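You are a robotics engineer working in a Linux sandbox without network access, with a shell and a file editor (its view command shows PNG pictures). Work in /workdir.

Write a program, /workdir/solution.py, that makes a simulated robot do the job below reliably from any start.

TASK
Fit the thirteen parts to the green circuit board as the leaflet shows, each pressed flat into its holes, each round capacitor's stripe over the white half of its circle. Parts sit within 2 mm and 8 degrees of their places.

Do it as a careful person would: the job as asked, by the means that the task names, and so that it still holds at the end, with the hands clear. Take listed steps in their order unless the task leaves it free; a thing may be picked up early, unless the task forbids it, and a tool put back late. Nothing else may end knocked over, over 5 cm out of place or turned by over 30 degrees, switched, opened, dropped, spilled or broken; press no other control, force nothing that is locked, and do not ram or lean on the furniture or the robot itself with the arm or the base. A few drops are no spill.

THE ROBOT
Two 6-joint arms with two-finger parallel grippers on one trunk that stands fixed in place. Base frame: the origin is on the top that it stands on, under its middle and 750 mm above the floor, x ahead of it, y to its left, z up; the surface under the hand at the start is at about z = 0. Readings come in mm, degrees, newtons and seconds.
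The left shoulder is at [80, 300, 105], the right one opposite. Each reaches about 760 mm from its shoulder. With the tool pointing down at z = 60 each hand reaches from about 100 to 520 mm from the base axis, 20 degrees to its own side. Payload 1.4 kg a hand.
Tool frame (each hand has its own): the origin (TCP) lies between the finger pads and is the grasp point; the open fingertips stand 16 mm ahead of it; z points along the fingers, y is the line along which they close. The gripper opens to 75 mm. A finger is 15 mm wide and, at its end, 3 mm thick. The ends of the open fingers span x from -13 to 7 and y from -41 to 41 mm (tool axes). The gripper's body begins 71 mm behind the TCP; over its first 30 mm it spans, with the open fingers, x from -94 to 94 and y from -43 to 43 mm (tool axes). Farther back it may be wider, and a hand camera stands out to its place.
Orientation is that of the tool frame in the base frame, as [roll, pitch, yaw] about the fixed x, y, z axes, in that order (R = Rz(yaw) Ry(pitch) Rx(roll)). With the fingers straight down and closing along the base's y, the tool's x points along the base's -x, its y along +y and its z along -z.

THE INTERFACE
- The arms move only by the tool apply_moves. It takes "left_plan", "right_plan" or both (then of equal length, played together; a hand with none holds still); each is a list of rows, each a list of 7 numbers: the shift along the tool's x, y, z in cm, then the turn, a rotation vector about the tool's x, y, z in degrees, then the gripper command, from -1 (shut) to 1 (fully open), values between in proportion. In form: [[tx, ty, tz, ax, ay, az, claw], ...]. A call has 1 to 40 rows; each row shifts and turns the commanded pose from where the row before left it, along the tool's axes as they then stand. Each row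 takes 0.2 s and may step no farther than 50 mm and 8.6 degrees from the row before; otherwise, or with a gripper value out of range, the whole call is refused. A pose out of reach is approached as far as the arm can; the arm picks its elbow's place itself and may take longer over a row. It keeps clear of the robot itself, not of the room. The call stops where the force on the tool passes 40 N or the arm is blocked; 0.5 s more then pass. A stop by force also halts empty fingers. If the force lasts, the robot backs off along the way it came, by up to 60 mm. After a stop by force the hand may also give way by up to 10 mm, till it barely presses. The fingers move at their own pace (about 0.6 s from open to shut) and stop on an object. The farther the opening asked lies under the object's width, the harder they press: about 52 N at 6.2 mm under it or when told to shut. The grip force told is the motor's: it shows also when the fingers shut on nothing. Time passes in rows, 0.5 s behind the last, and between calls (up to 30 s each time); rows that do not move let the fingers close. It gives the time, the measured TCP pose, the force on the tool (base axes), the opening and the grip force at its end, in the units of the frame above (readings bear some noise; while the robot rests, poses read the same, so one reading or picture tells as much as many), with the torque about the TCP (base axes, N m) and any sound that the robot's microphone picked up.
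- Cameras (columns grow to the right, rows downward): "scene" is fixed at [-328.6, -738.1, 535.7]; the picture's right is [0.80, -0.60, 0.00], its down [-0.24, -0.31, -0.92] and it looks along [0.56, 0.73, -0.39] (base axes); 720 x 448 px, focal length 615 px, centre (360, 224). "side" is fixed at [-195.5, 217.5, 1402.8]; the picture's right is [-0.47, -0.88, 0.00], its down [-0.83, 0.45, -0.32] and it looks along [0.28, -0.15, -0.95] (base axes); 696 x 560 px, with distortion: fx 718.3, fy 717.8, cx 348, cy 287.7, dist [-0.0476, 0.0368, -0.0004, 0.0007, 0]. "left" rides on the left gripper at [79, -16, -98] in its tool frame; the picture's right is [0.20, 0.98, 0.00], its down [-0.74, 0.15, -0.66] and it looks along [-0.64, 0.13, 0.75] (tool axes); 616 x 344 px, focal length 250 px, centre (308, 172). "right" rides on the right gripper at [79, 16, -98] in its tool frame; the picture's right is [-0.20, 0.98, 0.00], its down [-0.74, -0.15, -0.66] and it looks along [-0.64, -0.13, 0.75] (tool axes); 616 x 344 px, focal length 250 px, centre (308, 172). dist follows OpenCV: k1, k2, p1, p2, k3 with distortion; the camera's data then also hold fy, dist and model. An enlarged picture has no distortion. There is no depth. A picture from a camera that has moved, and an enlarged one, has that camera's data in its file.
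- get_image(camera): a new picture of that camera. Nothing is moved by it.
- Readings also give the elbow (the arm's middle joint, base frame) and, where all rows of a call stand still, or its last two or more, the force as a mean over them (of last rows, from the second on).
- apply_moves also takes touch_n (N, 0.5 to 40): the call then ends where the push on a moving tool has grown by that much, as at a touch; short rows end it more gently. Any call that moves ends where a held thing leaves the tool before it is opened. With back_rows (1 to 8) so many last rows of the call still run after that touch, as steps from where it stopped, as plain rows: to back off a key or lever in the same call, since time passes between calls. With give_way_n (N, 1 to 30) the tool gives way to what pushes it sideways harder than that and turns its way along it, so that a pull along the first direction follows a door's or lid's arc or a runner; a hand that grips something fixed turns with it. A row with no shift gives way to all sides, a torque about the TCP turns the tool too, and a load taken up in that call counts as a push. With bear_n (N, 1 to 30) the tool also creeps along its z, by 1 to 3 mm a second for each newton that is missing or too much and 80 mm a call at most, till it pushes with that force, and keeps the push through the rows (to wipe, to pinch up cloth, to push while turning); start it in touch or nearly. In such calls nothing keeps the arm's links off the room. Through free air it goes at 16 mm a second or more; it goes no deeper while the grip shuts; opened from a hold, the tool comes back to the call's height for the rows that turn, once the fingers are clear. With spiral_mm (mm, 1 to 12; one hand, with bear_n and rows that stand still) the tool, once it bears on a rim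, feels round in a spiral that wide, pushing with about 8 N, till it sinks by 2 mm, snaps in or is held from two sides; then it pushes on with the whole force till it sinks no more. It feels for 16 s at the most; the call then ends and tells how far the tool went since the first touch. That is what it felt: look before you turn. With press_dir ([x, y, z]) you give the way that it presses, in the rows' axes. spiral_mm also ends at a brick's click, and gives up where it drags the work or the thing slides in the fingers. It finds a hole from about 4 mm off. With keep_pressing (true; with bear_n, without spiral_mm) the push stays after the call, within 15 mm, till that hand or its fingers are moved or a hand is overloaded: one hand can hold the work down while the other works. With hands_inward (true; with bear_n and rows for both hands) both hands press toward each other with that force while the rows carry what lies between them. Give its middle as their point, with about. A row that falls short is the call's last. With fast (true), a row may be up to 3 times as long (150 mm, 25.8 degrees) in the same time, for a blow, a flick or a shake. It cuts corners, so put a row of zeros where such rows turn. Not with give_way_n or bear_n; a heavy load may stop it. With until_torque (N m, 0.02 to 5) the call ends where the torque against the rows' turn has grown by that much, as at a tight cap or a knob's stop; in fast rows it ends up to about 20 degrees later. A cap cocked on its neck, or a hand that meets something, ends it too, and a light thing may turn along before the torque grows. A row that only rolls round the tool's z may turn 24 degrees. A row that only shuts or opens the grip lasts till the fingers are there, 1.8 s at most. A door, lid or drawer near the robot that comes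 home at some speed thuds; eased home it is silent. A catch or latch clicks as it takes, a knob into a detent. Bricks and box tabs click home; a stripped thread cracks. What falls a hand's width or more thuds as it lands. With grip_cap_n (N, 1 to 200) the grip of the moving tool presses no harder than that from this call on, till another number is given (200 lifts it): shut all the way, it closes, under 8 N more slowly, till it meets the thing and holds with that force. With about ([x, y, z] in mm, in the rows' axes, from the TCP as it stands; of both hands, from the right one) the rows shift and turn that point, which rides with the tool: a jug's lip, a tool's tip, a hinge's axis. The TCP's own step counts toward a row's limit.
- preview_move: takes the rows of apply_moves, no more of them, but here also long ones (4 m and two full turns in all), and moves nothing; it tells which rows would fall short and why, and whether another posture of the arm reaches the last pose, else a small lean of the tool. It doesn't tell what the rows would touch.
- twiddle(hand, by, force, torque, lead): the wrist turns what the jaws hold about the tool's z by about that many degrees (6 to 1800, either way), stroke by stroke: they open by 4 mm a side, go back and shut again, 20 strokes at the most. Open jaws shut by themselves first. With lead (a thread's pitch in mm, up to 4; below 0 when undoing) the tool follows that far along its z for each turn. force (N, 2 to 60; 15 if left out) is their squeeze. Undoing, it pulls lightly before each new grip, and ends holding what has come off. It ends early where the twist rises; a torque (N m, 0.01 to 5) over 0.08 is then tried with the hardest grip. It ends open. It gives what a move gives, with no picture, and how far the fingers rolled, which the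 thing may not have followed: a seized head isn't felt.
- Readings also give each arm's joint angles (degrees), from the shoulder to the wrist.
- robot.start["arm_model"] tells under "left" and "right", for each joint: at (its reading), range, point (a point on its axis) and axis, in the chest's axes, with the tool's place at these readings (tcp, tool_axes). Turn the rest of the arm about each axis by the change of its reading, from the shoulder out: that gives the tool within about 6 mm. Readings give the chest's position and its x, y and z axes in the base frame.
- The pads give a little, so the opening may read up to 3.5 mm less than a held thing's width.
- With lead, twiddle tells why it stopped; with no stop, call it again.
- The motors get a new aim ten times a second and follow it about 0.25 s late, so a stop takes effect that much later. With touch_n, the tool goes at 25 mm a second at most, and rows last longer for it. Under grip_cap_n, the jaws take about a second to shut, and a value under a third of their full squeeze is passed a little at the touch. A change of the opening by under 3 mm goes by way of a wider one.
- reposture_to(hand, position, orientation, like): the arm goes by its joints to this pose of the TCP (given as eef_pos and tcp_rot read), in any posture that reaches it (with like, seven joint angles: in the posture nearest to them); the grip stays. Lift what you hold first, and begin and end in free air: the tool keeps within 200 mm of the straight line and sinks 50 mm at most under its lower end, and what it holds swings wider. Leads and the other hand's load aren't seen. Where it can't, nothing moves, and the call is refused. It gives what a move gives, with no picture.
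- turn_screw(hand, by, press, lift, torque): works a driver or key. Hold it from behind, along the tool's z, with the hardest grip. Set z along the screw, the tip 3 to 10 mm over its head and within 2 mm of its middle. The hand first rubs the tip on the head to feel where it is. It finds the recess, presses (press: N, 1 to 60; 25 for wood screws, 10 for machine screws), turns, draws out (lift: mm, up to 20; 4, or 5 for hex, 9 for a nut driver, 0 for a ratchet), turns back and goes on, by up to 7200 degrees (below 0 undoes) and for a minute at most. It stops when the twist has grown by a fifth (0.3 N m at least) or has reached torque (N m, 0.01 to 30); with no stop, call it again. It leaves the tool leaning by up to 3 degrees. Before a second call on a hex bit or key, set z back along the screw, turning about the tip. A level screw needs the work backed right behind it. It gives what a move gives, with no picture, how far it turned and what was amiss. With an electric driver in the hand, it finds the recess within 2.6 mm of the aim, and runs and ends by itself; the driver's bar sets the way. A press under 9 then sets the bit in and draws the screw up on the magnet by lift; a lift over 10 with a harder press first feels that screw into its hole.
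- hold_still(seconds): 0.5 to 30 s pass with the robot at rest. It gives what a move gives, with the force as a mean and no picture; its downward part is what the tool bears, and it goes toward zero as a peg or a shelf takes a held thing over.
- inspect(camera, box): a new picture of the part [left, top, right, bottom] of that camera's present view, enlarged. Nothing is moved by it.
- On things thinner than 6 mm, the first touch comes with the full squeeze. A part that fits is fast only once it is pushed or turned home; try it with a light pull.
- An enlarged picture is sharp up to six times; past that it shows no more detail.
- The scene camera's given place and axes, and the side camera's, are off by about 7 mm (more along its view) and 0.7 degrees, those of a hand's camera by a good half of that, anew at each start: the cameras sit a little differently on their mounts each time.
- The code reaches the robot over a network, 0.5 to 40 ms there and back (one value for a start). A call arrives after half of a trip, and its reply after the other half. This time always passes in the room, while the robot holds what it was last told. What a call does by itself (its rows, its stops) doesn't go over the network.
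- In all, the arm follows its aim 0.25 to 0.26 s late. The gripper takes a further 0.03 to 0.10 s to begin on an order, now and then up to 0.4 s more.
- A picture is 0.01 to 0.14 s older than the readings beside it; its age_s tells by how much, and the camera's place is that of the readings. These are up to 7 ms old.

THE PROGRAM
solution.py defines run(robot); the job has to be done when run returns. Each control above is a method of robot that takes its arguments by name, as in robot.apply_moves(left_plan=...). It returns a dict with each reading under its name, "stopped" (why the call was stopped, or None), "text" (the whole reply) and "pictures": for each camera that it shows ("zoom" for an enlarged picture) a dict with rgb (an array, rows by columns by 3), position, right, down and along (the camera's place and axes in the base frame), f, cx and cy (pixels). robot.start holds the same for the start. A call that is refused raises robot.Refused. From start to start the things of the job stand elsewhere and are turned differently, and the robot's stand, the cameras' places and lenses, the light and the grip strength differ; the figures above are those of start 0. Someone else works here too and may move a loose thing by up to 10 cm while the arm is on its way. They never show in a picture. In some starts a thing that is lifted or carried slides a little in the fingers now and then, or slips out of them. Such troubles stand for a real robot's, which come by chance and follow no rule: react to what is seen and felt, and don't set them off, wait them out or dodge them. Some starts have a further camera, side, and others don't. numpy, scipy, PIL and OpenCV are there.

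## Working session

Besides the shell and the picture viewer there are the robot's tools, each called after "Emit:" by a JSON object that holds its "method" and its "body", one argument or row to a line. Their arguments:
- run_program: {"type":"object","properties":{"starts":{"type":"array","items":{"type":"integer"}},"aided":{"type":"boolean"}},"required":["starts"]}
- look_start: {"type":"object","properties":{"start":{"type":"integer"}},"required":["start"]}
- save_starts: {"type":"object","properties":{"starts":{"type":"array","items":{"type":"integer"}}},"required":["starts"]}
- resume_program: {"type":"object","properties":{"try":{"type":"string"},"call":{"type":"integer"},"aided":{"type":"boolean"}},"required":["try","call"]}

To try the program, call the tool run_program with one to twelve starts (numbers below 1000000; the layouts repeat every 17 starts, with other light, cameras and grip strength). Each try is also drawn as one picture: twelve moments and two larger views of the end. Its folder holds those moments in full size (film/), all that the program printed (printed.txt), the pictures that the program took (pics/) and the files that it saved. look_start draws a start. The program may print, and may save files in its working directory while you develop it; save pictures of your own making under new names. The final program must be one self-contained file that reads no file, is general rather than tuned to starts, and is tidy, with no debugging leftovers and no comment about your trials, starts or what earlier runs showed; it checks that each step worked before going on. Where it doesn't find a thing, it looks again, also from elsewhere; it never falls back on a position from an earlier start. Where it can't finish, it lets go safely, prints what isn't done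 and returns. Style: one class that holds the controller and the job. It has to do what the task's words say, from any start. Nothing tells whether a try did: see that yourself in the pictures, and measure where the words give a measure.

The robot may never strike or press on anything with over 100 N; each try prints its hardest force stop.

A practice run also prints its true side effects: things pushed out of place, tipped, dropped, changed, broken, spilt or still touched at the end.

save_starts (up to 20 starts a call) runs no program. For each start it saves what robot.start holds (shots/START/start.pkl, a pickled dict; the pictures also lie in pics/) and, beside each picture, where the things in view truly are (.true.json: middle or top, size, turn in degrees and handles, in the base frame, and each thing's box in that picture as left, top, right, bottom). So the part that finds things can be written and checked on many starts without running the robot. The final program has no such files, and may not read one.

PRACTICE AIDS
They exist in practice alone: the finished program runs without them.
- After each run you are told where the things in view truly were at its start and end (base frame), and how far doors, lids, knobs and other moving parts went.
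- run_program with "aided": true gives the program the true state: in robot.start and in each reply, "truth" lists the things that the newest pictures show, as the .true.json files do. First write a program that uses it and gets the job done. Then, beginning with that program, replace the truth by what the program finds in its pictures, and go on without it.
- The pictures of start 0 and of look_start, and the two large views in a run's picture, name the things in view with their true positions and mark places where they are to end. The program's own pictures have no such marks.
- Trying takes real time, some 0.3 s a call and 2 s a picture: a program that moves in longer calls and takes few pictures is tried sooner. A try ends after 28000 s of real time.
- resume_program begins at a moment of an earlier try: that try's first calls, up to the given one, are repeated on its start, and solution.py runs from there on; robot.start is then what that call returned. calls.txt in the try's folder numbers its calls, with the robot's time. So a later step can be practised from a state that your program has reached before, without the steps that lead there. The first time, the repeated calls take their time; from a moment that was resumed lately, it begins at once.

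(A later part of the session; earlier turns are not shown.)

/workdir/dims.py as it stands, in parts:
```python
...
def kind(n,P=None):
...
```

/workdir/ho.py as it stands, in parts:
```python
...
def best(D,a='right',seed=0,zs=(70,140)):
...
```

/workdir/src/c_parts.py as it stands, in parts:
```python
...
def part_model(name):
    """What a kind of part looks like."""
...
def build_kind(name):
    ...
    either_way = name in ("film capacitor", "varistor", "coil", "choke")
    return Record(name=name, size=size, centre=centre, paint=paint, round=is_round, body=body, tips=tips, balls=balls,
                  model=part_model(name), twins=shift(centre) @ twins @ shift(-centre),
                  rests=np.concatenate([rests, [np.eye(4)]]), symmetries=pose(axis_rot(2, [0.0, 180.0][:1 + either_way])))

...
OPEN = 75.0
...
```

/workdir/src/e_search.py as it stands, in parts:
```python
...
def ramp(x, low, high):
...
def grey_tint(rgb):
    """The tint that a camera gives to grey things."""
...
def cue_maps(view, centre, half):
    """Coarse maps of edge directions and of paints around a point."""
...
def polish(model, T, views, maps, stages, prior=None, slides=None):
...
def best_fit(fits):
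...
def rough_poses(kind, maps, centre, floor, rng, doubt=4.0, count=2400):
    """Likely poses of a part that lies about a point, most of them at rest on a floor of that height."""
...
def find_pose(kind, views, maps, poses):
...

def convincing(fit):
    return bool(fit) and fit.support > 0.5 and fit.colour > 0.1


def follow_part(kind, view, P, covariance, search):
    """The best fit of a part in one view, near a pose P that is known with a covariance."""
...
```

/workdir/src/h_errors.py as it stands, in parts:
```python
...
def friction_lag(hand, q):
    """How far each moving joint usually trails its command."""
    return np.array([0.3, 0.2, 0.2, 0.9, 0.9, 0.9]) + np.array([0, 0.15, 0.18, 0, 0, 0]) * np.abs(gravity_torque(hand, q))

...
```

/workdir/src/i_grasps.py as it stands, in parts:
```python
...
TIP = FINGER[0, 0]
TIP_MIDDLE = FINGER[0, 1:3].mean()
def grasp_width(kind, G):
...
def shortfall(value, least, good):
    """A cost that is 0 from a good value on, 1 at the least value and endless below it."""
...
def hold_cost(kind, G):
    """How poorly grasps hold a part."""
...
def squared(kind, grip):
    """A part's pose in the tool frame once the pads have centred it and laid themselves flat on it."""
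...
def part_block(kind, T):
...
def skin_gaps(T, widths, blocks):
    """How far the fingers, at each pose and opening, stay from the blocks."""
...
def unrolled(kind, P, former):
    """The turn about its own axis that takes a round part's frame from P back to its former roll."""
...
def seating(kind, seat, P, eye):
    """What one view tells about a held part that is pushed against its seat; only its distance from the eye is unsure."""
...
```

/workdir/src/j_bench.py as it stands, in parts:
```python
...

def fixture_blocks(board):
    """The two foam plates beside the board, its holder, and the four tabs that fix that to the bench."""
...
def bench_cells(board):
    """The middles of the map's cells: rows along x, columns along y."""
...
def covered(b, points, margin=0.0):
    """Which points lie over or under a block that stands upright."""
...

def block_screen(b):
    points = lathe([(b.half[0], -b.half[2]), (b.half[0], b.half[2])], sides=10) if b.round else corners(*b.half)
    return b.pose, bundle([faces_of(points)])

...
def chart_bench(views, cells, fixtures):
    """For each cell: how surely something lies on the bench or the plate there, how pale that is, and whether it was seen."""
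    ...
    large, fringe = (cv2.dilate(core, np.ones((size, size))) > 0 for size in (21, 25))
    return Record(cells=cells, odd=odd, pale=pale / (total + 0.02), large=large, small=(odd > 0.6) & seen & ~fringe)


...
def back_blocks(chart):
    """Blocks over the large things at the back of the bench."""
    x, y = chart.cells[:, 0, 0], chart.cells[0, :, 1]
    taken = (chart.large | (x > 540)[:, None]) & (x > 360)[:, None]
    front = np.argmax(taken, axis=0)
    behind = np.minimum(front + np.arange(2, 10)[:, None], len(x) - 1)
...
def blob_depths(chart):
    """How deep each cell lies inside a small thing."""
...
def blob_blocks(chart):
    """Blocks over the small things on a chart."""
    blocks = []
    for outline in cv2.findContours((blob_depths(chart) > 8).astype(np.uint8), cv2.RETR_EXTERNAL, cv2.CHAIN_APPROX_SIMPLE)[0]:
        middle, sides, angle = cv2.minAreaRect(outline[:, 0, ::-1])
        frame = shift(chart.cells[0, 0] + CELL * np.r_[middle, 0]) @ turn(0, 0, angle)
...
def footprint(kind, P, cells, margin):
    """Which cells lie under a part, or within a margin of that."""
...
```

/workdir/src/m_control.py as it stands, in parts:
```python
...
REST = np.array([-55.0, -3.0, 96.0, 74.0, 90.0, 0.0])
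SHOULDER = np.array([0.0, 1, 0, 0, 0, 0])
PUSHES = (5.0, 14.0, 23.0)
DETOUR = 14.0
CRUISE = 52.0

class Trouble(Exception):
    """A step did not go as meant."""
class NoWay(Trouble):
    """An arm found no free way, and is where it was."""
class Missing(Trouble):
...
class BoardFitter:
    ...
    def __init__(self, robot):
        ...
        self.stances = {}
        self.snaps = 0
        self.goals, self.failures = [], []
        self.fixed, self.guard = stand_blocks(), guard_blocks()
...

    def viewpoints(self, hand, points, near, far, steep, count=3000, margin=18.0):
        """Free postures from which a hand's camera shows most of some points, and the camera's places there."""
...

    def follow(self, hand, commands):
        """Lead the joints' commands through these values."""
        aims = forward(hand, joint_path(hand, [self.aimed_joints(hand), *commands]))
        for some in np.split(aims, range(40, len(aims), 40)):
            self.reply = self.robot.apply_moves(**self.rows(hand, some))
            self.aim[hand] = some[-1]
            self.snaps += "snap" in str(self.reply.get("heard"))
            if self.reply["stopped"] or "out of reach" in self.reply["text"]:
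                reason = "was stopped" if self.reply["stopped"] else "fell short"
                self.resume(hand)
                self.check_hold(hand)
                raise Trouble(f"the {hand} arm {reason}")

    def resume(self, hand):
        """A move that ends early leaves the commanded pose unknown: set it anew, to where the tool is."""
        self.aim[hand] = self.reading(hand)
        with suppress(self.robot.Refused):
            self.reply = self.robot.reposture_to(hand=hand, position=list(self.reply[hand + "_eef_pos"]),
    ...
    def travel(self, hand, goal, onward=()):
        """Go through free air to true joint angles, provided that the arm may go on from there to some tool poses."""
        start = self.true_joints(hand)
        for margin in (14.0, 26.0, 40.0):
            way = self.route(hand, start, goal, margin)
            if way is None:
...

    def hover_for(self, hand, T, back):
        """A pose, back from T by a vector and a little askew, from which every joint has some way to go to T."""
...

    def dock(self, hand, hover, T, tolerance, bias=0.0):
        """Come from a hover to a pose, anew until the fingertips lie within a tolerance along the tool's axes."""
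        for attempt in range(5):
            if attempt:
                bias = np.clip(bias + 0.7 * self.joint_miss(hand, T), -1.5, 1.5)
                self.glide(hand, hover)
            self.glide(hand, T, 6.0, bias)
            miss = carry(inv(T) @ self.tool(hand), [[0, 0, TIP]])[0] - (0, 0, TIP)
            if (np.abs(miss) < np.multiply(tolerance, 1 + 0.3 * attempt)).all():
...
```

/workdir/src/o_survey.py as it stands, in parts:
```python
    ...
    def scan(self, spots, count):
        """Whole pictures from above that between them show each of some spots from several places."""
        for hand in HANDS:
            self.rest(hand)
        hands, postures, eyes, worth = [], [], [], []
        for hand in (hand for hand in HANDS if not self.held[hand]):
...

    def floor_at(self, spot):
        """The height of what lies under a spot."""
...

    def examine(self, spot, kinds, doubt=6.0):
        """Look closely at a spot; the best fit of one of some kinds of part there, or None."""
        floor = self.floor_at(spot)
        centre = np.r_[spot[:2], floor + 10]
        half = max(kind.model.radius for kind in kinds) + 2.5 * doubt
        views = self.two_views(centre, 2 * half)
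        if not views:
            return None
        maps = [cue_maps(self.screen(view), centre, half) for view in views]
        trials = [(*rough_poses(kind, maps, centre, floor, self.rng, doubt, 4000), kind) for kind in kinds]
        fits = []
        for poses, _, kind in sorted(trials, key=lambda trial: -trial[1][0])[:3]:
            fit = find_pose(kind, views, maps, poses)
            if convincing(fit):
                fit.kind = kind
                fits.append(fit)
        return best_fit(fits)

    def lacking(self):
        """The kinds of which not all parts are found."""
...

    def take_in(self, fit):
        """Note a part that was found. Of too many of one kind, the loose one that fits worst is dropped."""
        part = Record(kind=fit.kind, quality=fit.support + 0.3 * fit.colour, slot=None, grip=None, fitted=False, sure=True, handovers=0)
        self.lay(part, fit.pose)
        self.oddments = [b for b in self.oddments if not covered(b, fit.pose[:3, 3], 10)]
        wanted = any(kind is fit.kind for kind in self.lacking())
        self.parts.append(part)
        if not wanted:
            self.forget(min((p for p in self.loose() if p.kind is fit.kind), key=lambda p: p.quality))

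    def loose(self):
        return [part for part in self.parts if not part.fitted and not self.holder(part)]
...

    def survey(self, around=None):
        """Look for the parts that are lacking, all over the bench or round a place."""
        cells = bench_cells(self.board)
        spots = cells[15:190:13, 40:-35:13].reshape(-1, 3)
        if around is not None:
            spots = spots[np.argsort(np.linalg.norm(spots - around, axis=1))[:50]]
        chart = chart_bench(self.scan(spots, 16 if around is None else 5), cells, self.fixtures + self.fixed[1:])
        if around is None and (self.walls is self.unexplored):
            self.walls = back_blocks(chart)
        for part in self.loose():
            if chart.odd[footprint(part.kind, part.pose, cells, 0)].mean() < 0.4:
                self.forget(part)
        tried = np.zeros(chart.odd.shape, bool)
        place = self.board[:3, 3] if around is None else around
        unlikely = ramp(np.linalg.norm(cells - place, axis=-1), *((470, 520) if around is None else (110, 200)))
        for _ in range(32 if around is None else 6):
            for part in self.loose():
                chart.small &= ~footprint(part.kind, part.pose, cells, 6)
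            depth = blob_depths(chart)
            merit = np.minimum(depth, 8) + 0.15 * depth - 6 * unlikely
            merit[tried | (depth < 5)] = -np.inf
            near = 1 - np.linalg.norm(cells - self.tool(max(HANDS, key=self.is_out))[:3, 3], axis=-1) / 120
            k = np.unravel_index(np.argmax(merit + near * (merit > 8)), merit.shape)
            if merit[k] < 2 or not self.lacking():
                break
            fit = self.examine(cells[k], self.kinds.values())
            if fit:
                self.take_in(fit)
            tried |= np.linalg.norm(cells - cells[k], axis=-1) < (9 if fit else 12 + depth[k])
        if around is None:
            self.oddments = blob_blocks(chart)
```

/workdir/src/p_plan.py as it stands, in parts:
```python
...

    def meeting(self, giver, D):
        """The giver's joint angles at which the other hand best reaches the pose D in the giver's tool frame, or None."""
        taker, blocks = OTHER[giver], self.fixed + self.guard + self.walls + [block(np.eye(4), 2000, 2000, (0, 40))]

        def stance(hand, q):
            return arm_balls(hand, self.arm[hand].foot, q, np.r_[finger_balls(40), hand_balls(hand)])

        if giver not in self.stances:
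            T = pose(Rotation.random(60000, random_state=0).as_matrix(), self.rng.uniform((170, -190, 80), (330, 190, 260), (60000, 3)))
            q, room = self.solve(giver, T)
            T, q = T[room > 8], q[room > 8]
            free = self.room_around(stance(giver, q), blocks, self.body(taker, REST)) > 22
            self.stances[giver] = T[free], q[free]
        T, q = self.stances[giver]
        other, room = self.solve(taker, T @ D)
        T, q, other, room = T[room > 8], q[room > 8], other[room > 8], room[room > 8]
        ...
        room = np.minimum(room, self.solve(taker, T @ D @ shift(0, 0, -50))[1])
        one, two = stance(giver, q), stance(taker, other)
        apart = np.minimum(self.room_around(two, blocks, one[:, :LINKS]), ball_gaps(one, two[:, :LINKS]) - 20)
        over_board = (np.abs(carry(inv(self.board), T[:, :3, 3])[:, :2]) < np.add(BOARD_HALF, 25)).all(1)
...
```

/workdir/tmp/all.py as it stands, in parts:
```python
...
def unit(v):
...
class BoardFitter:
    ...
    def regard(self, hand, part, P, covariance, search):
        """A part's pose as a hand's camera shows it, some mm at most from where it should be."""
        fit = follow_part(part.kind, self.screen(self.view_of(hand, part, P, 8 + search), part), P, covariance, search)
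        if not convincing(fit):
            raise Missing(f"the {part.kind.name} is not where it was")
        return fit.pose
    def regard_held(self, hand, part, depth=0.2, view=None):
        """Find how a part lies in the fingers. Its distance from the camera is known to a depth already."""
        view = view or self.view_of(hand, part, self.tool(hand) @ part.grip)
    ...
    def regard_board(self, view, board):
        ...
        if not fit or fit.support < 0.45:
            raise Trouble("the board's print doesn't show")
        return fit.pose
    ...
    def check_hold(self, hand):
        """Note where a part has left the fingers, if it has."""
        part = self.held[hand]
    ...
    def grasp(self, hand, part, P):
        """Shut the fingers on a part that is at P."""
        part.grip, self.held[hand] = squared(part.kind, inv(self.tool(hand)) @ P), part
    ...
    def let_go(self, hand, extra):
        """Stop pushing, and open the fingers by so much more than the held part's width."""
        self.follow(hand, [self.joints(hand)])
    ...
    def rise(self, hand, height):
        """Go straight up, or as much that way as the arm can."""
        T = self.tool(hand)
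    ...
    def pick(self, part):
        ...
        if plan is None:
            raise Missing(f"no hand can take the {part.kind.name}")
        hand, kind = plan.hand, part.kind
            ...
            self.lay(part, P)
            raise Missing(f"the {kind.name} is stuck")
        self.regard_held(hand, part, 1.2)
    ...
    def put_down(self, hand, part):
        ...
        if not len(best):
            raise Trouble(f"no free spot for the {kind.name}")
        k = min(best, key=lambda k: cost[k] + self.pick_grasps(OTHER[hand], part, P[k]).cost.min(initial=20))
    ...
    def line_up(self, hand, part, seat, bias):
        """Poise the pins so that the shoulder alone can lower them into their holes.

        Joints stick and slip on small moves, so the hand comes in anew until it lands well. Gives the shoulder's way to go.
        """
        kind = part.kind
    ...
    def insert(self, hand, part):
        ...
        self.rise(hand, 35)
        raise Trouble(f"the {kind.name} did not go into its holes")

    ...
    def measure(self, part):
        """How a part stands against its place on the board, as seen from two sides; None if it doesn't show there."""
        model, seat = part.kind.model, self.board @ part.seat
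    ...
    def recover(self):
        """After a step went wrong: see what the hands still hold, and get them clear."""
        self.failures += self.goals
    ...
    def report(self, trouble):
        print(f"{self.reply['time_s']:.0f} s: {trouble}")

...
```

View /workdir/tmp/a.png

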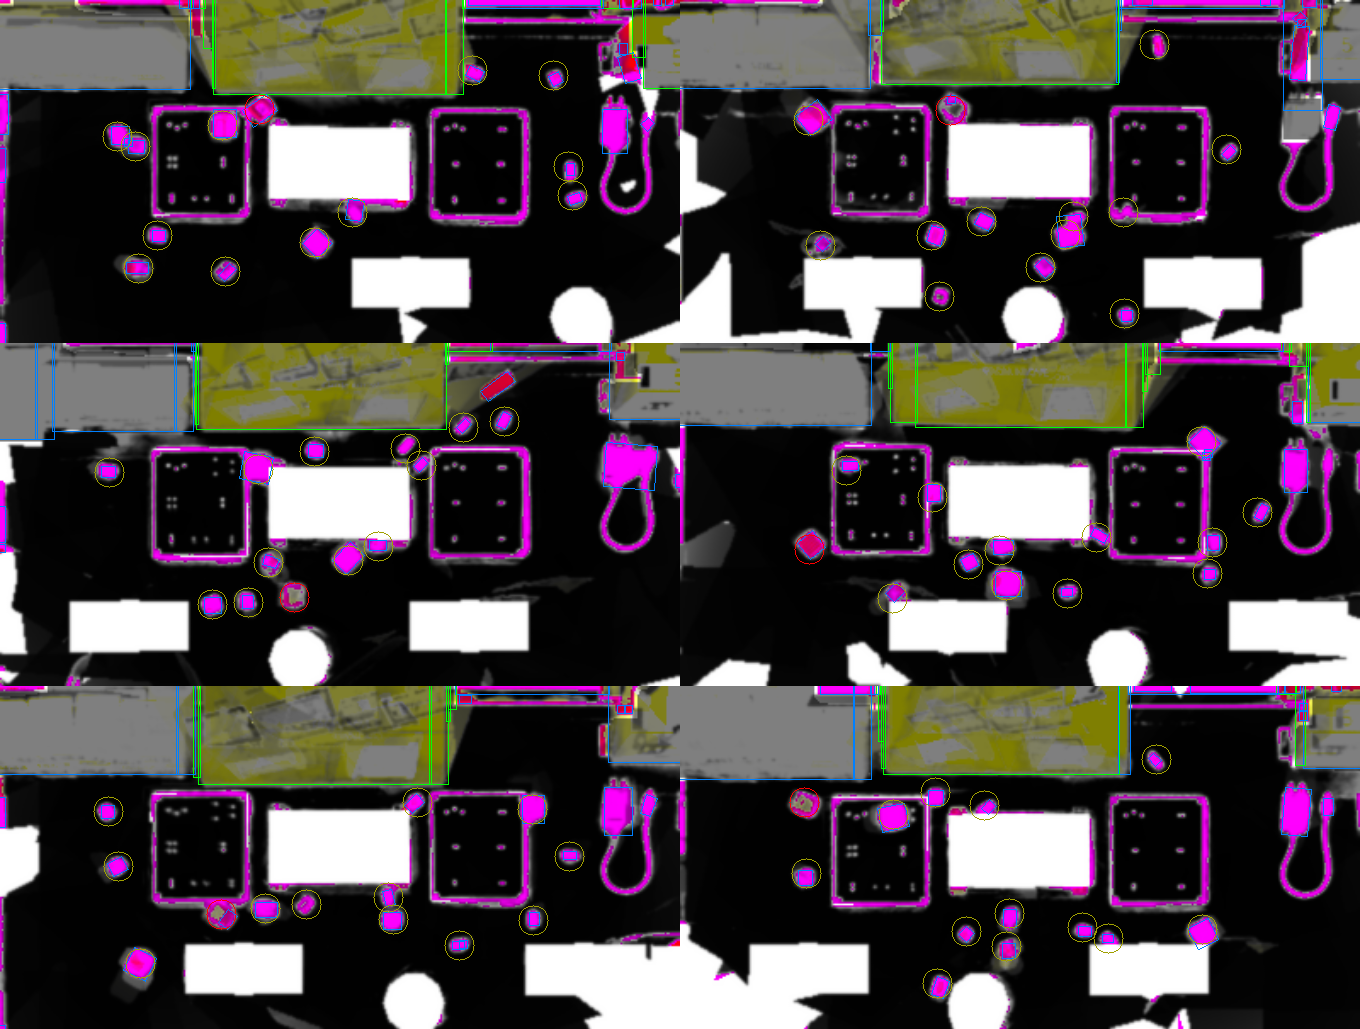

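```bash
cd /workdir && cp -r src tmp/src_022 && grep -h MEASURED runs/022*/log.txt | sort | cut -c1-100 && python3 - <<'EOF'
import re
def sub(f,a,b,n=1):
    s=open('src/'+f).read();assert s.count(a)>=1,(f,a);assert n!=1 or s.count(a)==1,(f,a,s.count(a));open('src/'+f,'w').write(s.replace(a,b))
sub('h_errors.py','''np.array([0.3, 0.2, 0.2, 0.9, 0.9, 0.9]) + np.array([0, 0.15, 0.18, 0, 0, 0])''','''np.array([0.45, 0.25, 0.2, 0.78, 1.1, 0.9]) + np.array([0, 0.15, 0.18, 0.45, 0, 0])''')
sub('e_search.py','''def convincing(fit):
    return bool(fit) and fit.support > 0.5 and fit.colour > 0.1
''','''def settle_roll(kind, fit, views, maps):
    """Try a round part's fit at every roll about its axis, and keep the best."""
    covariance = doubts(fit.pose, (0.5, 0.5, 0.5), (2, 2, 15))
    poses = fit.pose @ pose(axis_rot(2, np.arange(0, 360 / len(kind.symmetries), 15)))
    return best_fit(polish(kind.model, T, views, maps, FINE[:1] + FINE, belief(T, covariance), fit.slides) for T in poses)


def convincing(fit):
    """Whether a fit shows a part that was expected there."""
    return bool(fit) and fit.support + 0.2 * max(fit.colour, 0) > 0.44
''')
# chart
sub('j_bench.py','''    return Record(cells=cells, odd=odd, pale=pale / (total + 0.02), large=large, small=(odd > 0.6) & seen & ~fringe)
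''','''    _, patches, sizes, _ = cv2.connectedComponentsWithStats((odd <= 0.5).astype(np.uint8), connectivity=4)
    solid = (odd > 0.5) | (sizes[patches, cv2.CC_STAT_AREA] < 170)
    return Record(cells=cells, odd=odd, pale=pale / (total + 0.02), large=large, fringe=fringe, small=solid & seen & ~fringe)
''')
sub('j_bench.py','''    """Blocks over the large things at the back of the bench."""
    x, y = chart.cells[:, 0, 0], chart.cells[0, :, 1]
    taken = (chart.large | (x > 540)[:, None]) & (x > 360)[:, None]
''','''    """Blocks over the large things at the back of the bench, with the ragged bits that hang on to them."""
    x, y = chart.cells[:, 0, 0], chart.cells[0, :, 1]
    ragged = (blob_depths(chart) > 2) & ((x > 410) & (x < 520))[:, None]
    _, patches = cv2.connectedComponents(cv2.dilate((ragged | chart.fringe).astype(np.uint8), np.ones((5, 5))))
    ragged &= np.isin(patches, patches[chart.large]) & (cv2.dilate(chart.large.astype(np.uint8), np.ones((1, 61))) > 0)
    taken = (chart.large | ragged | (x > 540)[:, None]) & (x > 360)[:, None]
''')
sub('j_bench.py','''def block_screen(b):
    points = lathe([(b.half[0], -b.half[2]), (b.half[0], b.half[2])], sides=10) if b.round else corners(*b.half)
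''','''def block_screen(b, shrink=0.0):
    half = b.half - shrink
    points = lathe([(half[0], -half[2]), (half[0], half[2])], sides=10) if b.round else corners(*half)
''')
EOF
export OMP_NUM_THREADS=1; python3 t_sv3.py 022 38 41 34 39 36 40
```

```text
   MEASURED black heat sink [-0.02  0.1  -0.08  0.18  0.29 -0.37]
   MEASURED choke [ 0.01  0.04 -0.44  0.02  0.12 -0.23]
   MEASURED choke [-0.01  0.03 -0.53 -0.05 -0.08  0.1 ]
   MEASURED choke [-0.04  0.03 -0.42  0.14  0.01  0.03]
   MEASURED choke [-0.07 -0.13 -0.56  0.09 -0.04 -0.15]
   MEASURED choke [-1.55 -0.72  3.93 -1.17 -0.1  -0.08]
   MEASURED coil [ 0.14  0.1   0.33  0.23 -1.   -1.77]
   MEASURED coil [ 0.22  0.07  0.51  0.27  0.12 -0.94]
   MEASURED coil [ 0.35  0.08  0.48  0.25 -0.31 -2.98]
   MEASURED coil [ 0.45 -0.04  0.14 -0.05 -0.74 -0.41]
   MEASURED coil [-0.21 -0.01  0.03 -0.13  0.29 -2.12]
   MEASURED coil [-0.22  0.06  0.2  -0.27  0.16 -0.63]
   MEASURED film capacitor [ 0.13  0.07 -0.19  0.5  -0.58 -0.03]
   MEASURED film capacitor [-0.02 -0.29 -0.31 -0.51 -0.01 -0.14]
   MEASURED film capacitor [-0.14 -0.12 -0.39 -0.42  0.6   0.37]
   MEASURED film capacitor [-0.25 -0.03 -0.16  0.15  1.03  0.72]
   MEASURED film capacitor [-0.25 -0.11 -0.12 -0.34  0.3  -0.28]
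   MEASURED film capacitor [-0.31  0.11 -0.07  0.22  0.76  0.83]
   MEASURED inlet [ 0.09 -0.13 -0.03 -0.41 -0.65  0.1 ]
   MEASURED inlet [ 0.13 -0.03 -0.18 -0.13 -0.74 -0.79]
   MEASURED inlet [-0.01  0.1  -0.54 -0.41 -1.13 -0.03]
   MEASURED inlet [-0.04 -0.02 -0.01  0.    0.03 -0.1 ]
   MEASURED small capacitor None
   MEASURED small capacitor [ 0.   -0.02  0.01 -0.13  0.25  1.49]
   MEASURED small capacitor [ 0.13 -0.08 -0.16 -0.25 -0.07 -4.92]
   MEASURED small capacitor [ 0.14 -0.02  0.02  0.18 -0.43 -0.31]
   MEASURED small capacitor [ 0.19  0.04  0.06 -0.02 -0.21  0.23]
   MEASURED small capacitor [ 0.23 -0.04 -0.16 -0.11 -0.02  2.89]
   MEASURED small capacitor [-0.16 -0.5   0.45  0.31  0.75 -7.82]
   MEASURED small capacitor [-0.47  0.61  0.2   1.96  0.47 25.33]
   MEASURED terminal [-0.07 -0.34 -0.37 -1.39  0.93 -0.16]
   MEASURED terminal [-0.25  0.05  0.37 -0.05  2.09  0.09]
   MEASURED terminal [-0.36 -0.33  0.02 -0.86  1.68  0.37]
   MEASURED terminal [-0.41  0.19 -0.47  0.6   2.5  -0.47]
   MEASURED transformer [ 0.09  0.15  0.27  0.08 -0.31  0.46]
   MEASURED transformer [ 0.13 -0.08  0.13  0.09 -0.18  0.18]
   MEASURED transformer [ 0.19  0.02  0.22 -0.   -0.31  0.02]
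   MEASURED transformer [ 0.2   0.03  0.13  0.08 -0.47  0.35]
   MEASURED transformer [0.07 0.03 0.07 0.08 0.02 0.21]
   MEASURED varistor [ 0.89 -0.14 -0.   -0.39 -2.39  0.24]
   MEASURED varistor [-0.16 -0.09 -0.02 -0.34  0.19  0.05]
   MEASURED varistor [-0.23 -0.09 -0.06 -0.29  0.69 -0.01]
   MEASURED varistor [-0.48  0.15 -0.21  0.19  1.6  -0.12]
```

View /workdir/tmp/a.png

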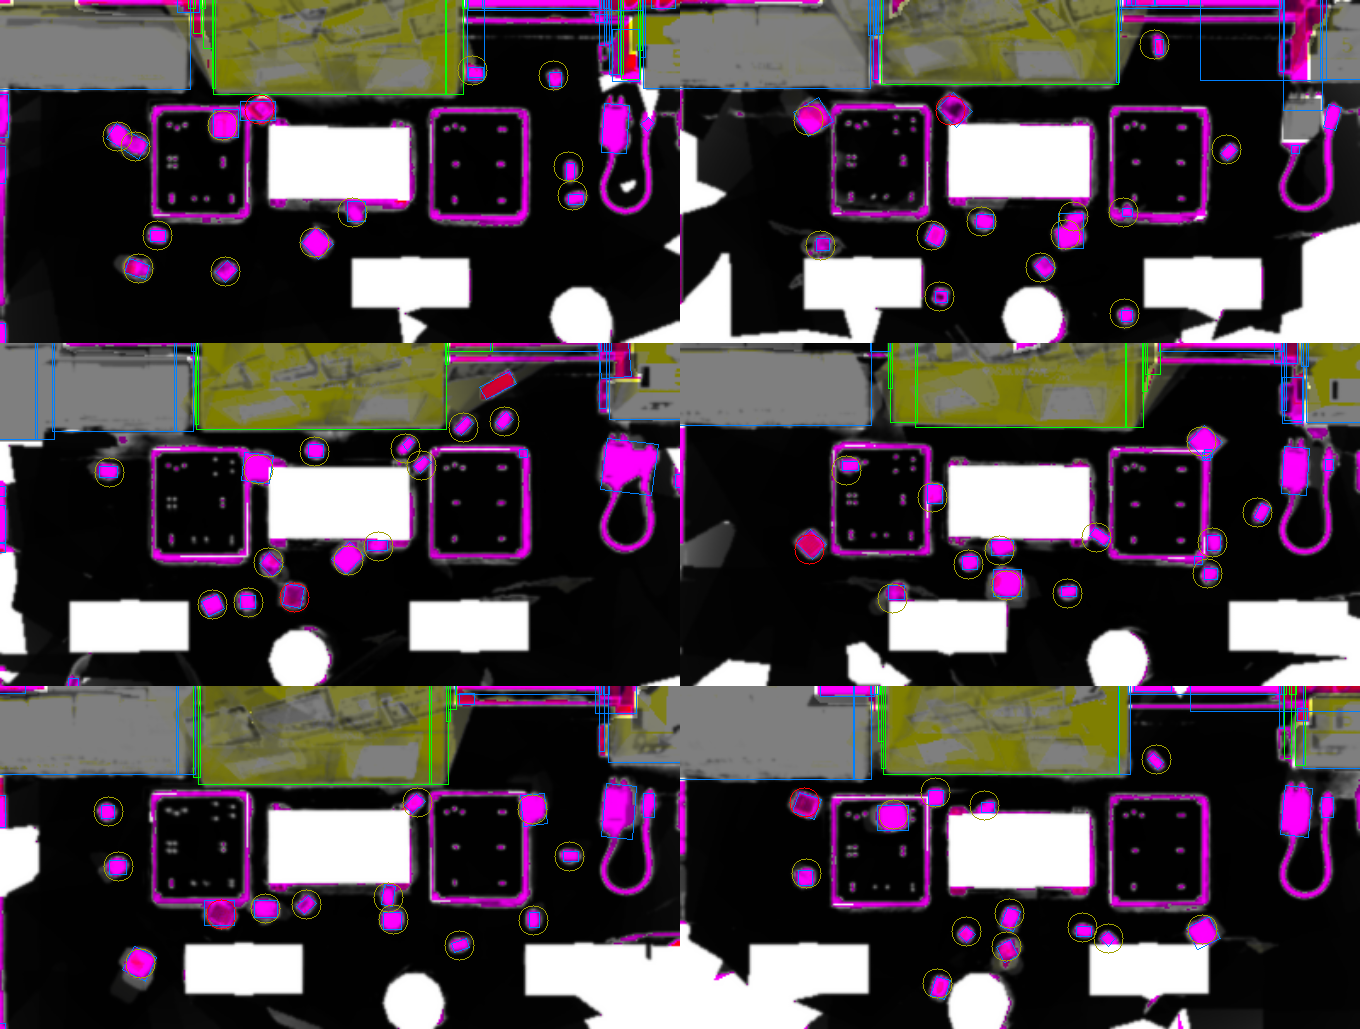

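```bash
cd /workdir && cat > ed.py <<'EOF'
def sub(f,a,b):
    s=open('/workdir/src/'+f).read();assert s.count(a)==1,(f,a,s.count(a));open('/workdir/src/'+f,'w').write(s.replace(a,b))
def swap(f,name,new):
    """replace a whole def (method or function) by name"""
    import re
    s=open('/workdir/src/'+f).read();m=re.search(r'^( *)def '+name+r'\(',s,re.M);assert m,(f,name);ind=m[1]
    e=re.compile(r'\n+(?='+' {0,%d}'%len(ind)+r'[^ \n])').search(s,m.end());end=e.start() if e else len(s.rstrip('\n'))
    open('/workdir/src/'+f,'w').write(s[:m.start()]+new.strip('\n')+s[end:])
EOF
python3 - <<'EOF'
from ed import *
sub('j_bench.py','''    for outline in cv2.findContours((blob_depths(chart) > 8).astype(np.uint8), cv2.RETR_EXTERNAL, cv2.CHAIN_APPROX_SIMPLE)[0]:
''','''    cores = (blob_depths(chart) > 8) & (chart.cells[..., 0] < 510)
    for outline in cv2.findContours(cores.astype(np.uint8), cv2.RETR_EXTERNAL, cv2.CHAIN_APPROX_SIMPLE)[0]:
''')
sub('j_bench.py','''def fixture_blocks(board):''','''def floor_heights(fixtures, spots):
    """The height of what lies under some spots."""
    return np.max([2 * b.half[2] * covered(b, spots) for b in fixtures], axis=0)


def fixture_blocks(board):''')
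# ---- control
sub('m_control.py','''        self.snaps = 0
''','''        self.heard = {"snap": 0, "pop": 0}
        self.calls = {hand: 0 for hand in HANDS}
''')
sub('m_control.py','''DETOUR = 14.0
''','''DETOUR, HOPELESS = 14.0, 24.0
''')
swap('m_control.py','viewpoints','''
    def viewpoints(self, hand, points, near, far, steep, count=3000, margin=18.0, axes=np.eye(3)):
        """Free postures from which a hand's camera shows most of some points, and the camera's places there.

        It looks from a range of distances, and from a range of angles over the x-y plane of some axes.
        """
        target = np.mean(points, axis=0)
        rise = np.degrees(np.arcsin(self.rng.uniform(*np.sin(np.radians(steep)), count)))
        around, roll = axis_rot(2, self.rng.uniform(0, 360, (2, count)))
        facing = axes @ around @ axis_rot(1, 90 + rise) @ roll
        askance = rot(self.rng.uniform(-1, 1, (count, 3)) * (20, 25, 0))
        eyes = target - facing[:, :, 2] * self.rng.uniform(near, far, (count, 1))
        T = pose(facing @ askance, eyes) @ inv(self.arm[hand].mount)
        q, room = self.solve(hand, T)
        k = np.flatnonzero(room > 6)
        k = k[self.shown(hand, T[k], points).mean(1) > 0.8]
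        k = k[self.height(hand, q[k]) > CRUISE + 5]
        k = k[self.clearance(hand, q[k]) > margin]
        return q[k], eyes[k]
''')
swap('m_control.py','follow','''
    def follow(self, hand, commands):
        """Lead the joints' commands through these values."""
        aims = forward(hand, joint_path(hand, [self.aimed_joints(hand), *commands]))
        for some in np.split(aims, range(40, len(aims), 40)):
            self.reply = self.robot.apply_moves(**self.rows(hand, some))
            self.aim[hand] = some[-1]
            self.calls[hand] += 1
            for sound in self.heard:
                self.heard[sound] += sound in str(self.reply.get("heard"))
            if self.reply["stopped"] or "out of reach" in self.reply["text"]:
                reason = "was stopped" if self.reply["stopped"] else "fell short"
                self.aim[hand] = self.reading(hand)
                self.resume(hand)
                self.check_hold(hand)
                raise Trouble(f"the {hand} arm {reason}")
''')
swap('m_control.py','resume','''
    def resume(self, hand, after=0):
        """Set the commanded pose anew, to where the tool is: it drifts over many calls, and is unknown after a stop."""
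        if self.calls[hand] >= after:
            with suppress(self.robot.Refused):
                T = self.reading(hand)
                self.reply = self.robot.reposture_to(hand=hand, position=list(self.reply[hand + "_eef_pos"]),
                                                     orientation=list(self.reply[hand + "_tcp_rot"]),
                                                     like=list(self.reply[hand + "_joint angles"]))
                self.aim[hand], self.calls[hand] = T, 0
''')
sub('m_control.py','''        start = self.true_joints(hand)
        for margin in (14.0, 26.0, 40.0):
''','''        self.resume(hand, after=10)
        start = self.true_joints(hand)
        for margin in (14.0, 26.0, 40.0):
''')
sub('m_control.py','''    def hover_for(self, hand, T, back):''','''    def lift_for(self, hand, T):
        """The shortest way up from a tool pose, past the fingers' sides, that leaves them well clear of all things."""
        lifts = unit(UP - T[:3, 1] * T[2, 1]) * np.arange(16, 70, 3)[:, None]
        hovers = pose(None, lifts) @ T
        clear = np.minimum(skin_gaps(hovers, self.width[hand], self.blocks()), 11)
        return lifts[np.argmax(clear + 3 * np.minimum(self.solve(hand, hovers)[1] - 2, 0))]

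    def hover_for(self, hand, T, back):''')
sub('m_control.py','''    def dock(self, hand, hover, T, tolerance, bias=0.0):
        """Come from a hover to a pose, anew until the fingertips lie within a tolerance along the tool's axes."""
''','''    def dock(self, hand, hover, T, tolerance):
        """Come by a hover to a pose, anew until the fingertips lie within a tolerance along the tool's axes."""
        bias = 0.0
''')
sub('m_control.py','''            if attempt:
                bias = np.clip(bias + 0.7 * self.joint_miss(hand, T), -1.5, 1.5)
                self.glide(hand, hover)
            self.glide(hand, T, 6.0, bias)
''','''            self.glide(hand, hover)
            self.glide(hand, T, 6.0, bias)
''')
sub('m_control.py','''                break
        self.glide(hand, hover)
''','''                break
            bias = np.clip(bias + 0.7 * self.joint_miss(hand, T), -1.5, 1.5)
        self.glide(hand, hover)
''')
# ---- survey
swap('o_survey.py','floor_at','''
    def screen(self, view, without=None, fixtures=False):
        """Tell a view of the parts, and maybe the fixtures, that may hide things in it."""
        others = [p for p in self.parts if p is not without and p.block and distance(p.pose, view.camera) < 260]
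        view.screens = view.screens + [(p.pose, p.kind.model.body) for p in others]
        view.screens += [block_screen(b, 2.5) for b in self.fixtures[:3] if fixtures]
        return view
''')
swap('o_survey.py','examine','''
    def examine(self, spot, kinds, doubt=6.0):
        """Look closely at a spot; the best fit of one of some kinds of part there, or None."""
        floor = floor_heights(self.fixtures, spot)
        centre = np.r_[spot[:2], floor + 10]
        half = max(kind.model.radius for kind in kinds) + 2.5 * doubt
        views = self.two_views(centre, 2 * half)
        if not views:
            return None
        maps = [cue_maps(self.screen(view, fixtures=True), centre, half) for view in views]
        trials = [(*rough_poses(kind, maps, centre, floor, self.rng, doubt, 4000), kind) for kind in kinds]
        fits = []
        for poses, _, kind in sorted(trials, key=lambda trial: -trial[1][0])[:3]:
            fit = find_pose(kind, views, maps, poses)
            if fit:
                fit.kind, fit.quality = kind, fit.support + 0.2 * fit.colour
                fits.append(fit)
        return best_fit(fit for fit in fits if fit.quality > 0.55 and fit.length > 3 * fit.kind.model.radius)
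''')
swap('o_survey.py','lacking','''
    def lacking(self, quality=0.0):
        """The kinds of which not all parts are found, by fits of some quality."""
        found = [part.kind.name for part in self.parts if part.quality > quality]
        return [kind for name, kind in self.kinds.items() if found.count(name) < [step[0] for step in STEPS].count(name)]
''')
swap('o_survey.py','take_in','''
    def take_in(self, fit):
        """Note a part that was found. Of too many of one kind, the loose one that fits worst is dropped."""
        part = Record(kind=fit.kind, quality=fit.quality, slot=None, grip=None, fitted=False, sure=True)
        self.lay(part, fit.pose)
        self.oddments = [b for b in self.oddments if not covered(b, fit.pose[:3, 3], 10)]
        wanted = any(kind is fit.kind for kind in self.lacking())
        self.parts.append(part)
        if not wanted:
            self.forget(min((p for p in self.loose() if p.kind is fit.kind), key=lambda p: p.quality))
''')
swap('o_survey.py','survey','''
    def survey(self, around=None):
        """Look for the parts that are lacking, all over the bench or round a place."""
        cells = bench_cells(self.board)
        spots = cells[15:190:13, 40:-35:13].reshape(-1, 3)
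        if around is not None:
            spots = spots[np.argsort(np.linalg.norm(spots - around, axis=1))[:50]]
        chart = chart_bench(self.scan(spots, 16 if around is None else 5), cells, self.fixtures + self.fixed[1:])
        if around is None:
            self.walls = back_blocks(chart)
        for part in self.loose():
            if chart.odd[footprint(part.kind, part.pose, cells, 0)].mean() < 0.25:
                self.forget(part)
        tried = np.zeros(chart.odd.shape, bool)
        place = self.board[:3, 3] if around is None else around
        unlikely = ramp(np.linalg.norm(cells - place, axis=-1), *((470, 520) if around is None else (110, 200)))
        for _ in range(32 if around is None else 6):
            for part in self.loose():
                chart.small &= ~footprint(part.kind, part.pose, cells, 6)
            depth = blob_depths(chart)
            merit = np.minimum(depth, 8) + 0.15 * depth - 6 * unlikely
            merit[tried | (depth < 5) | (cells[..., 0] > 515)] = -np.inf
            near = 1 - np.linalg.norm(cells - self.tool(max(HANDS, key=self.is_out))[:3, 3], axis=-1) / 120
            k = np.unravel_index(np.argmax(merit + near * (merit > 8)), merit.shape)
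            if merit[k] < (2 if self.lacking() else 7) or not self.lacking(0.68):
                break
            fit = self.examine(cells[k], self.kinds.values())
            if fit:
                self.take_in(fit)
            tried |= np.linalg.norm(cells - cells[k], axis=-1) < (9 if fit else 12 + depth[k])
        if around is None:
            self.walls = back_blocks(chart)
            self.oddments = [b for b in blob_blocks(chart) if not any(covered(b, part.pose[:3, 3]) for part in self.parts)]

    def comb_board(self, around, radius):
        """Look for lacking parts on the board and its holder, where the map of the bench tells nothing."""
        spots = carry(self.board, [(u, v, 0) for u in np.linspace(-100, 100, 6) for v in (-40, 0, 40)])
        apart = np.linalg.norm((spots - around)[:, :2], axis=1)
        for spot in spots[np.argsort(apart)[:(apart < radius).sum()]]:
            fit = self.lacking() and self.examine(spot, self.lacking(), 12.0)
            if fit:
                self.take_in(fit)
''')
# ---- plan
sub('p_plan.py','''    def meeting(self, giver, D):
        """The giver's joint angles at which the other hand best reaches the pose D in the giver's tool frame, or None."""
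        taker, blocks = OTHER[giver], self.fixed + self.guard + self.walls + [block(np.eye(4), 2000, 2000, (0, 40))]

        def stance(hand, q):
            return arm_balls(hand, self.arm[hand].foot, q, np.r_[finger_balls(40), hand_balls(hand)])

        if giver not in self.stances:
            T = pose(Rotation.random(60000, random_state=0).as_matrix(), self.rng.uniform((170, -190, 80), (330, 190, 260), (60000, 3)))
            q, room = self.solve(giver, T)
            T, q = T[room > 8], q[room > 8]
            free = self.room_around(stance(giver, q), blocks, self.body(taker, REST)) > 22
            self.stances[giver] = T[free], q[free]
        T, q = self.stances[giver]
''','''    def stance(self, hand, q):
        return arm_balls(hand, self.arm[hand].foot, q, np.r_[finger_balls(40), hand_balls(hand)])

    def air_blocks(self):
        return self.fixed + self.guard + self.walls + [block(np.eye(4), 2000, 2000, (0, 40))]

    def middle_stances(self, hand):
        """Free tool poses of a hand in the air between the arms, and their joint angles."""
        if hand not in self.stances:
            T = pose(Rotation.random(60000, random_state=0).as_matrix(), self.rng.uniform((170, -190, 80), (330, 190, 260), (60000, 3)))
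            q, room = self.solve(hand, T)
            T, q = T[room > 8], q[room > 8]
            free = self.room_around(self.stance(hand, q), self.air_blocks(), self.body(OTHER[hand], REST)) > 22
            self.stances[hand] = T[free], q[free]
        return self.stances[hand]

    def meeting(self, giver, D):
        """The giver's joint angles at which the other hand best reaches the pose D in the giver's tool frame, or None."""
        taker = OTHER[giver]
        T, q = self.middle_stances(giver)
''')
sub('p_plan.py','''        one, two = stance(giver, q), stance(taker, other)
        apart = np.minimum(self.room_around(two, blocks, one[:, :LINKS]),''','''        one, two = self.stance(giver, q), self.stance(taker, other)
        apart = np.minimum(self.room_around(two, self.air_blocks(), one[:, :LINKS]),''')
open('src/p_plan.py','a').write('''
    def spot_cost(self, part, spots):
        """How awkward it would be to take a part from some spots on the bench."""
        around = [b for b in self.blocks(part) + self.guard if b.pose[2, 3] + b.half[2] > 3]
        room = gaps(np.c_[spots[:, :2], np.tile([8.0, 0.0], (len(spots), 1))][:, None], around, 90.0) - part.kind.model.radius
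        reach = np.hypot(spots[:, 0] - BASE_X, np.abs(spots[:, 1]) - BASE_Y)
        return 8 * ramp(room, 55, -10) ** 2 + 12 * ramp(reach, 380, 620) + 3 * ramp(reach, 190, 110)

    def plan_drag(self, part, count=1500):
        """The best way to shove a part to a better spot with shut fingertips, from behind it or pressing on it, or None."""
        points = carry(part.pose, np.r_[part.kind.body, part.kind.tips])
        centre, floor, top = carry(part.pose, [part.kind.centre])[0], points[:, 2].min(), points[:, 2].max()
        points[:, 2] = np.maximum(points[:, 2], floor + 4)
        ways = (self.board[:3, :3] @ axis_rot(2, np.arange(0, 360, 10)))[:, :, 0]
        steps = ways[:, None] * np.arange(0, 101, 10)[:, None]
        around = [b for b in self.blocks(part) if b.pose[2, 3] + b.half[2] > floor + 4]
        free = gaps(np.pad(points + steps[:, :, None], ((0, 0),) * 3 + ((0, 1),)), around)
        open_way = np.logical_and.accumulate(free >= min(free[0, 0] - 0.8, 2.0), axis=1)
        costs = self.spot_cost(part, (centre + steps).reshape(-1, 3)).reshape(free.shape) + np.linalg.norm(steps, axis=-1) / 60
        costs = np.where(open_way, costs, np.inf)[:, 2:]
        k = np.flatnonzero(np.isfinite(costs.min(1)))
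        if not len(k):
            return None
        k = k[self.rng.integers(len(k), size=count)]
        behind = ((centre - points) @ ways[k].T).max(0) + self.rng.uniform(4, 30, count)
        on_top = self.rng.random(count) < 0.25
        behind[on_top] = 0
        tips = np.c_[centre[:2] - ways[k, :2] * behind[:, None], np.where(on_top, top + 3, floor + self.rng.uniform(3, 8, count))]
        leans, yaws = (axis_rot(2, self.rng.uniform(0, 360, count)) for _ in range(2))
        R = rot(leans[:, :, 0] * self.rng.uniform(0, 55, (count, 1))) @ yaws @ TOOL_DOWN
        T, step = pose(R, tips) @ shift(-TIP_MIDDLE, 0, -TIP), steps[k, 2 + costs[k].argmin(1)] - ways[k] * 0
        ends = pose(None, step + ways[k] * np.maximum(behind - part.kind.size.max() / 2, 0)[:, None]) @ T
        base = costs[k].min(1) + behind / 12 + 4 * on_top + shortfall(skin_gaps(T, 0, [part.block]) + 2 * on_top, 2.0, 3.5)
        plans, shut = [], np.zeros(count)
        for hand in HANDS:
            cost = base + (self.pose_cost(hand, part, T, shut) + self.pose_cost(hand, part, ends, shut)) / 2
            best = np.argmin(cost)
            plans.append(Record(cost=cost[best], hand=hand, start=T[best], end=ends[best], step=step[best], dip=9.0 * on_top[best]))
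        return min((plan for plan in plans if np.isfinite(plan.cost)), key=lambda plan: plan.cost, default=None)
''')
sub('p_plan.py',' - ways[k] * 0\n','\n')
EOF
cat > src/q_handle.py <<'EOF'

    # ------------------------------------------------------------ watching a part

    def view_of(self, hand, part, P, margin=12.0):
        model = part.kind.model
        return self.look(hand, carry(P, [model.middle])[0], 2 * (model.radius + margin))

    def regard(self, hand, part, P, covariance, search):
        """A part's pose as a hand's camera shows it, some mm at most from where it should be."""
        view = self.screen(self.view_of(hand, part, P, 8 + search), part, fixtures=True)
        fit = follow_part(part.kind, view, P, covariance, search)
        if not convincing(fit):
            raise Missing(f"the {part.kind.name} is not where it was")
        return fit.pose

    def regard_held(self, hand, part, depth=0.2, view=None):
        """Find how a part lies in the fingers. Its distance from the camera is known to a depth already."""
        kind = part.kind
        view = view or self.view_of(hand, part, self.tool(hand) @ part.grip)
        P = view.tool @ squared(kind, part.grip)
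        ray = unit(carry(P, [kind.model.middle])[0] - view.camera[:3, 3])
        fits = []
        for loose in (1.0, 3.5):
            covariance = doubts(view.tool, np.full(3, 2.0 * loose), (1.5, 5 * loose, 1.5))
            covariance[:3, :3] += (depth ** 2 - 4) * loose ** 2 * np.outer(ray, ray)
            covariance[3:, 3:] += 50 * kind.round * np.outer(P[:3, 2], P[:3, 2])
            fits.append(follow_part(kind, view, P, covariance, 3 * loose))
            if convincing(fits[0], 0.62):
                break
        fit = best_fit(fits)
        if not convincing(fit):
            raise Trouble(f"the {kind.name} doesn't show in the {hand} hand")
        found = fit.pose @ unrolled(kind, fit.pose, P) if part.shown else fit.pose
        part.grip = inv(view.tool) @ found
        return found

    def regard_board(self, view, guesses):
        """The board's pose as a close view shows it, near one of some guesses."""
        fits = []
        for stages in (WIDE, FAR + WIDE):
            for guess in guesses:
                prior = belief(guess, doubts(guess, (2.5, 2.5, 2.5), (0.3, 0.3, 0.4)))
                fits += filter(None, [refine(self.print_model, guess, [view], stages + FINE, prior)])
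                if fits and fits[-1].support > 0.6:
                    return fits[-1].pose
        fit = max(fits, key=lambda fit: fit.support, default=None)
        if not fit or fit.support < 0.45:
            raise Trouble("the board's print doesn't show")
        return fit.pose

    def regard_both(self, hand, part, board, slot=None):
        """See the held part, which may be in a slot, and the board at once: their poses and the camera's place."""
        view = self.look(hand, carry(self.tool(hand) @ part.grip, [[0, 0, 4]])[0], 95)
        P = self.regard_held(hand, part, view=view)
        view.screens.append((P, part.kind.model.body))
        guesses = [board] if slot is None else [board, shift((P - board @ slot)[:3, 3] * (1, 1, 0)) @ board]
        return self.regard_board(self.screen(view), guesses), P, view.camera[:3, 3]

    def present(self, hand, part):
        """Show a held part's pins to the other hand's camera, to learn how it is turned."""
        kind, other = part.kind, OTHER[hand]
        self.rest(other)
        T, q = self.middle_stances(hand)
        P = T @ part.grip
        away = (P[:, :3, 2] * unit((BASE_X + 60, SIDE[other] * BASE_Y, 330) - P[:, :3, 3])).sum(1)
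        k = np.argmin(4 * away + np.abs(q - self.true_joints(hand)).max(1) / 100 + np.abs(P[:, 2, 3] - 150) / 150 + self.ill_fame(hand, T))
        self.goals.append((hand, T[k]))
        self.travel(hand, q[k])
        views = [self.view_of(hand, part, self.tool(hand) @ part.grip)]
        P = self.regard_held(hand, part, view=views[0])
        self.width[other] = OPEN
        q, eyes = self.viewpoints(other, carry(P, kind.tips), 150, 260, (30, 60), 12000, axes=P[:3, :3] @ TOOL_DOWN)
        if not len(q):
            raise NoWay(f"the {other} camera can't get at the {kind.name}")
        self.travel(other, q[np.argmin(np.linalg.norm(eyes - P[:3, 3], axis=1) + np.abs(q - REST).max(1))])
        views.append(self.view_of(other, part, P, 18))
        views[1].doubt = 2.5
        maps = [cue_maps(view, carry(P, [kind.model.middle])[0], kind.model.radius + 10) for view in views]
        fit = find_pose(kind, views, maps, [P])
        if fit and kind.round:
            fit = settle_roll(kind, fit, views, maps)
        if not convincing(fit):
            raise Trouble(f"the {kind.name} doesn't show to the {other} camera")
        part.grip = part.grip @ shift(kind.centre) @ pose((inv(P) @ fit.pose)[:3, :3]) @ shift(-kind.centre)
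        part.shown = True

    # ------------------------------------------------------------ taking and letting go

    def lay(self, part, P):
        part.pose, part.block = P, part_block(part.kind, P)

    def holder(self, part):
        return next((hand for hand in HANDS if self.held[hand] is part), None)

    def is_between_fingers(self, hand, kind, grip):
        return abs(self.opening(hand) + 1.2 - grasp_width(kind, inv(grip))) < 3.6

    def check_hold(self, hand):
        """Note where a part has left the fingers, if it has."""
        part = self.held[hand]
        if part and not self.is_between_fingers(hand, part.kind, part.grip):
            self.held[hand] = None
            if not self.holder(part):
                self.lay(part, self.tool(hand) @ part.grip)
                part.sure = False
            self.set_fingers(hand, self.width[hand] + 6)
            raise Trouble(f"the {part.kind.name} has left the {hand} fingers")

    def grasp(self, hand, part, P):
        """Shut the fingers on a part that is at P."""
        grip, width = squared(part.kind, inv(self.tool(hand)) @ P), self.width[hand]
        try:
            self.set_fingers(hand, 0.0)
            if not self.is_between_fingers(hand, part.kind, grip):
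                raise Missing(f"the {hand} fingers missed the {part.kind.name}")
        except Trouble:
            self.set_fingers(hand, width)
            raise
        self.held[hand], self.width[hand] = part, self.opening(hand)
        part.grip, part.block, part.shown, part.strikes = grip, None, False, 0

    def let_go(self, hand, extra):
        """Stop pushing, and open the fingers by so much more than the held part's width."""
        self.follow(hand, [self.joints(hand)])
        self.held[hand] = None
        self.set_fingers(hand, self.width[hand] + 1.2 + extra)

    def rise(self, hand, height):
        """Go straight up, or as much that way as the arm can."""
        T = self.tool(hand)
        inward = unit(((BASE_X, SIDE[hand] * BASE_Y, 0) - T[:3, 3]) * (1, 1, 0))
        goals = pose(None, [share * height * (UP + slant * inward) for slant in (0, 0.3, -0.3, 0.8) for share in (1, 0.7)]) @ T
        self.glide(hand, goals[np.argmax(np.minimum(self.solve(hand, goals)[1], 0))], 9.0)

    def pick(self, part, plan):
        hand, kind = plan.hand, part.kind
        self.rest(OTHER[hand])
        self.width[hand] = plan.opening
        T = part.pose @ plan.grasp
        back = self.lift_for(hand, T)
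        self.approach(hand, self.hover_for(hand, T, back), T)
        covariance = doubts(np.eye(4), (3, 3, 1), (2, 2, 4))
        covariance[3:, 3:] += 100 * kind.round * np.outer(part.pose[:3, 2], part.pose[:3, 2])
        P = self.regard(hand, part, part.pose, covariance, 8)
        T = P @ unrolled(kind, P, part.pose) @ plan.grasp
        self.lay(part, P)
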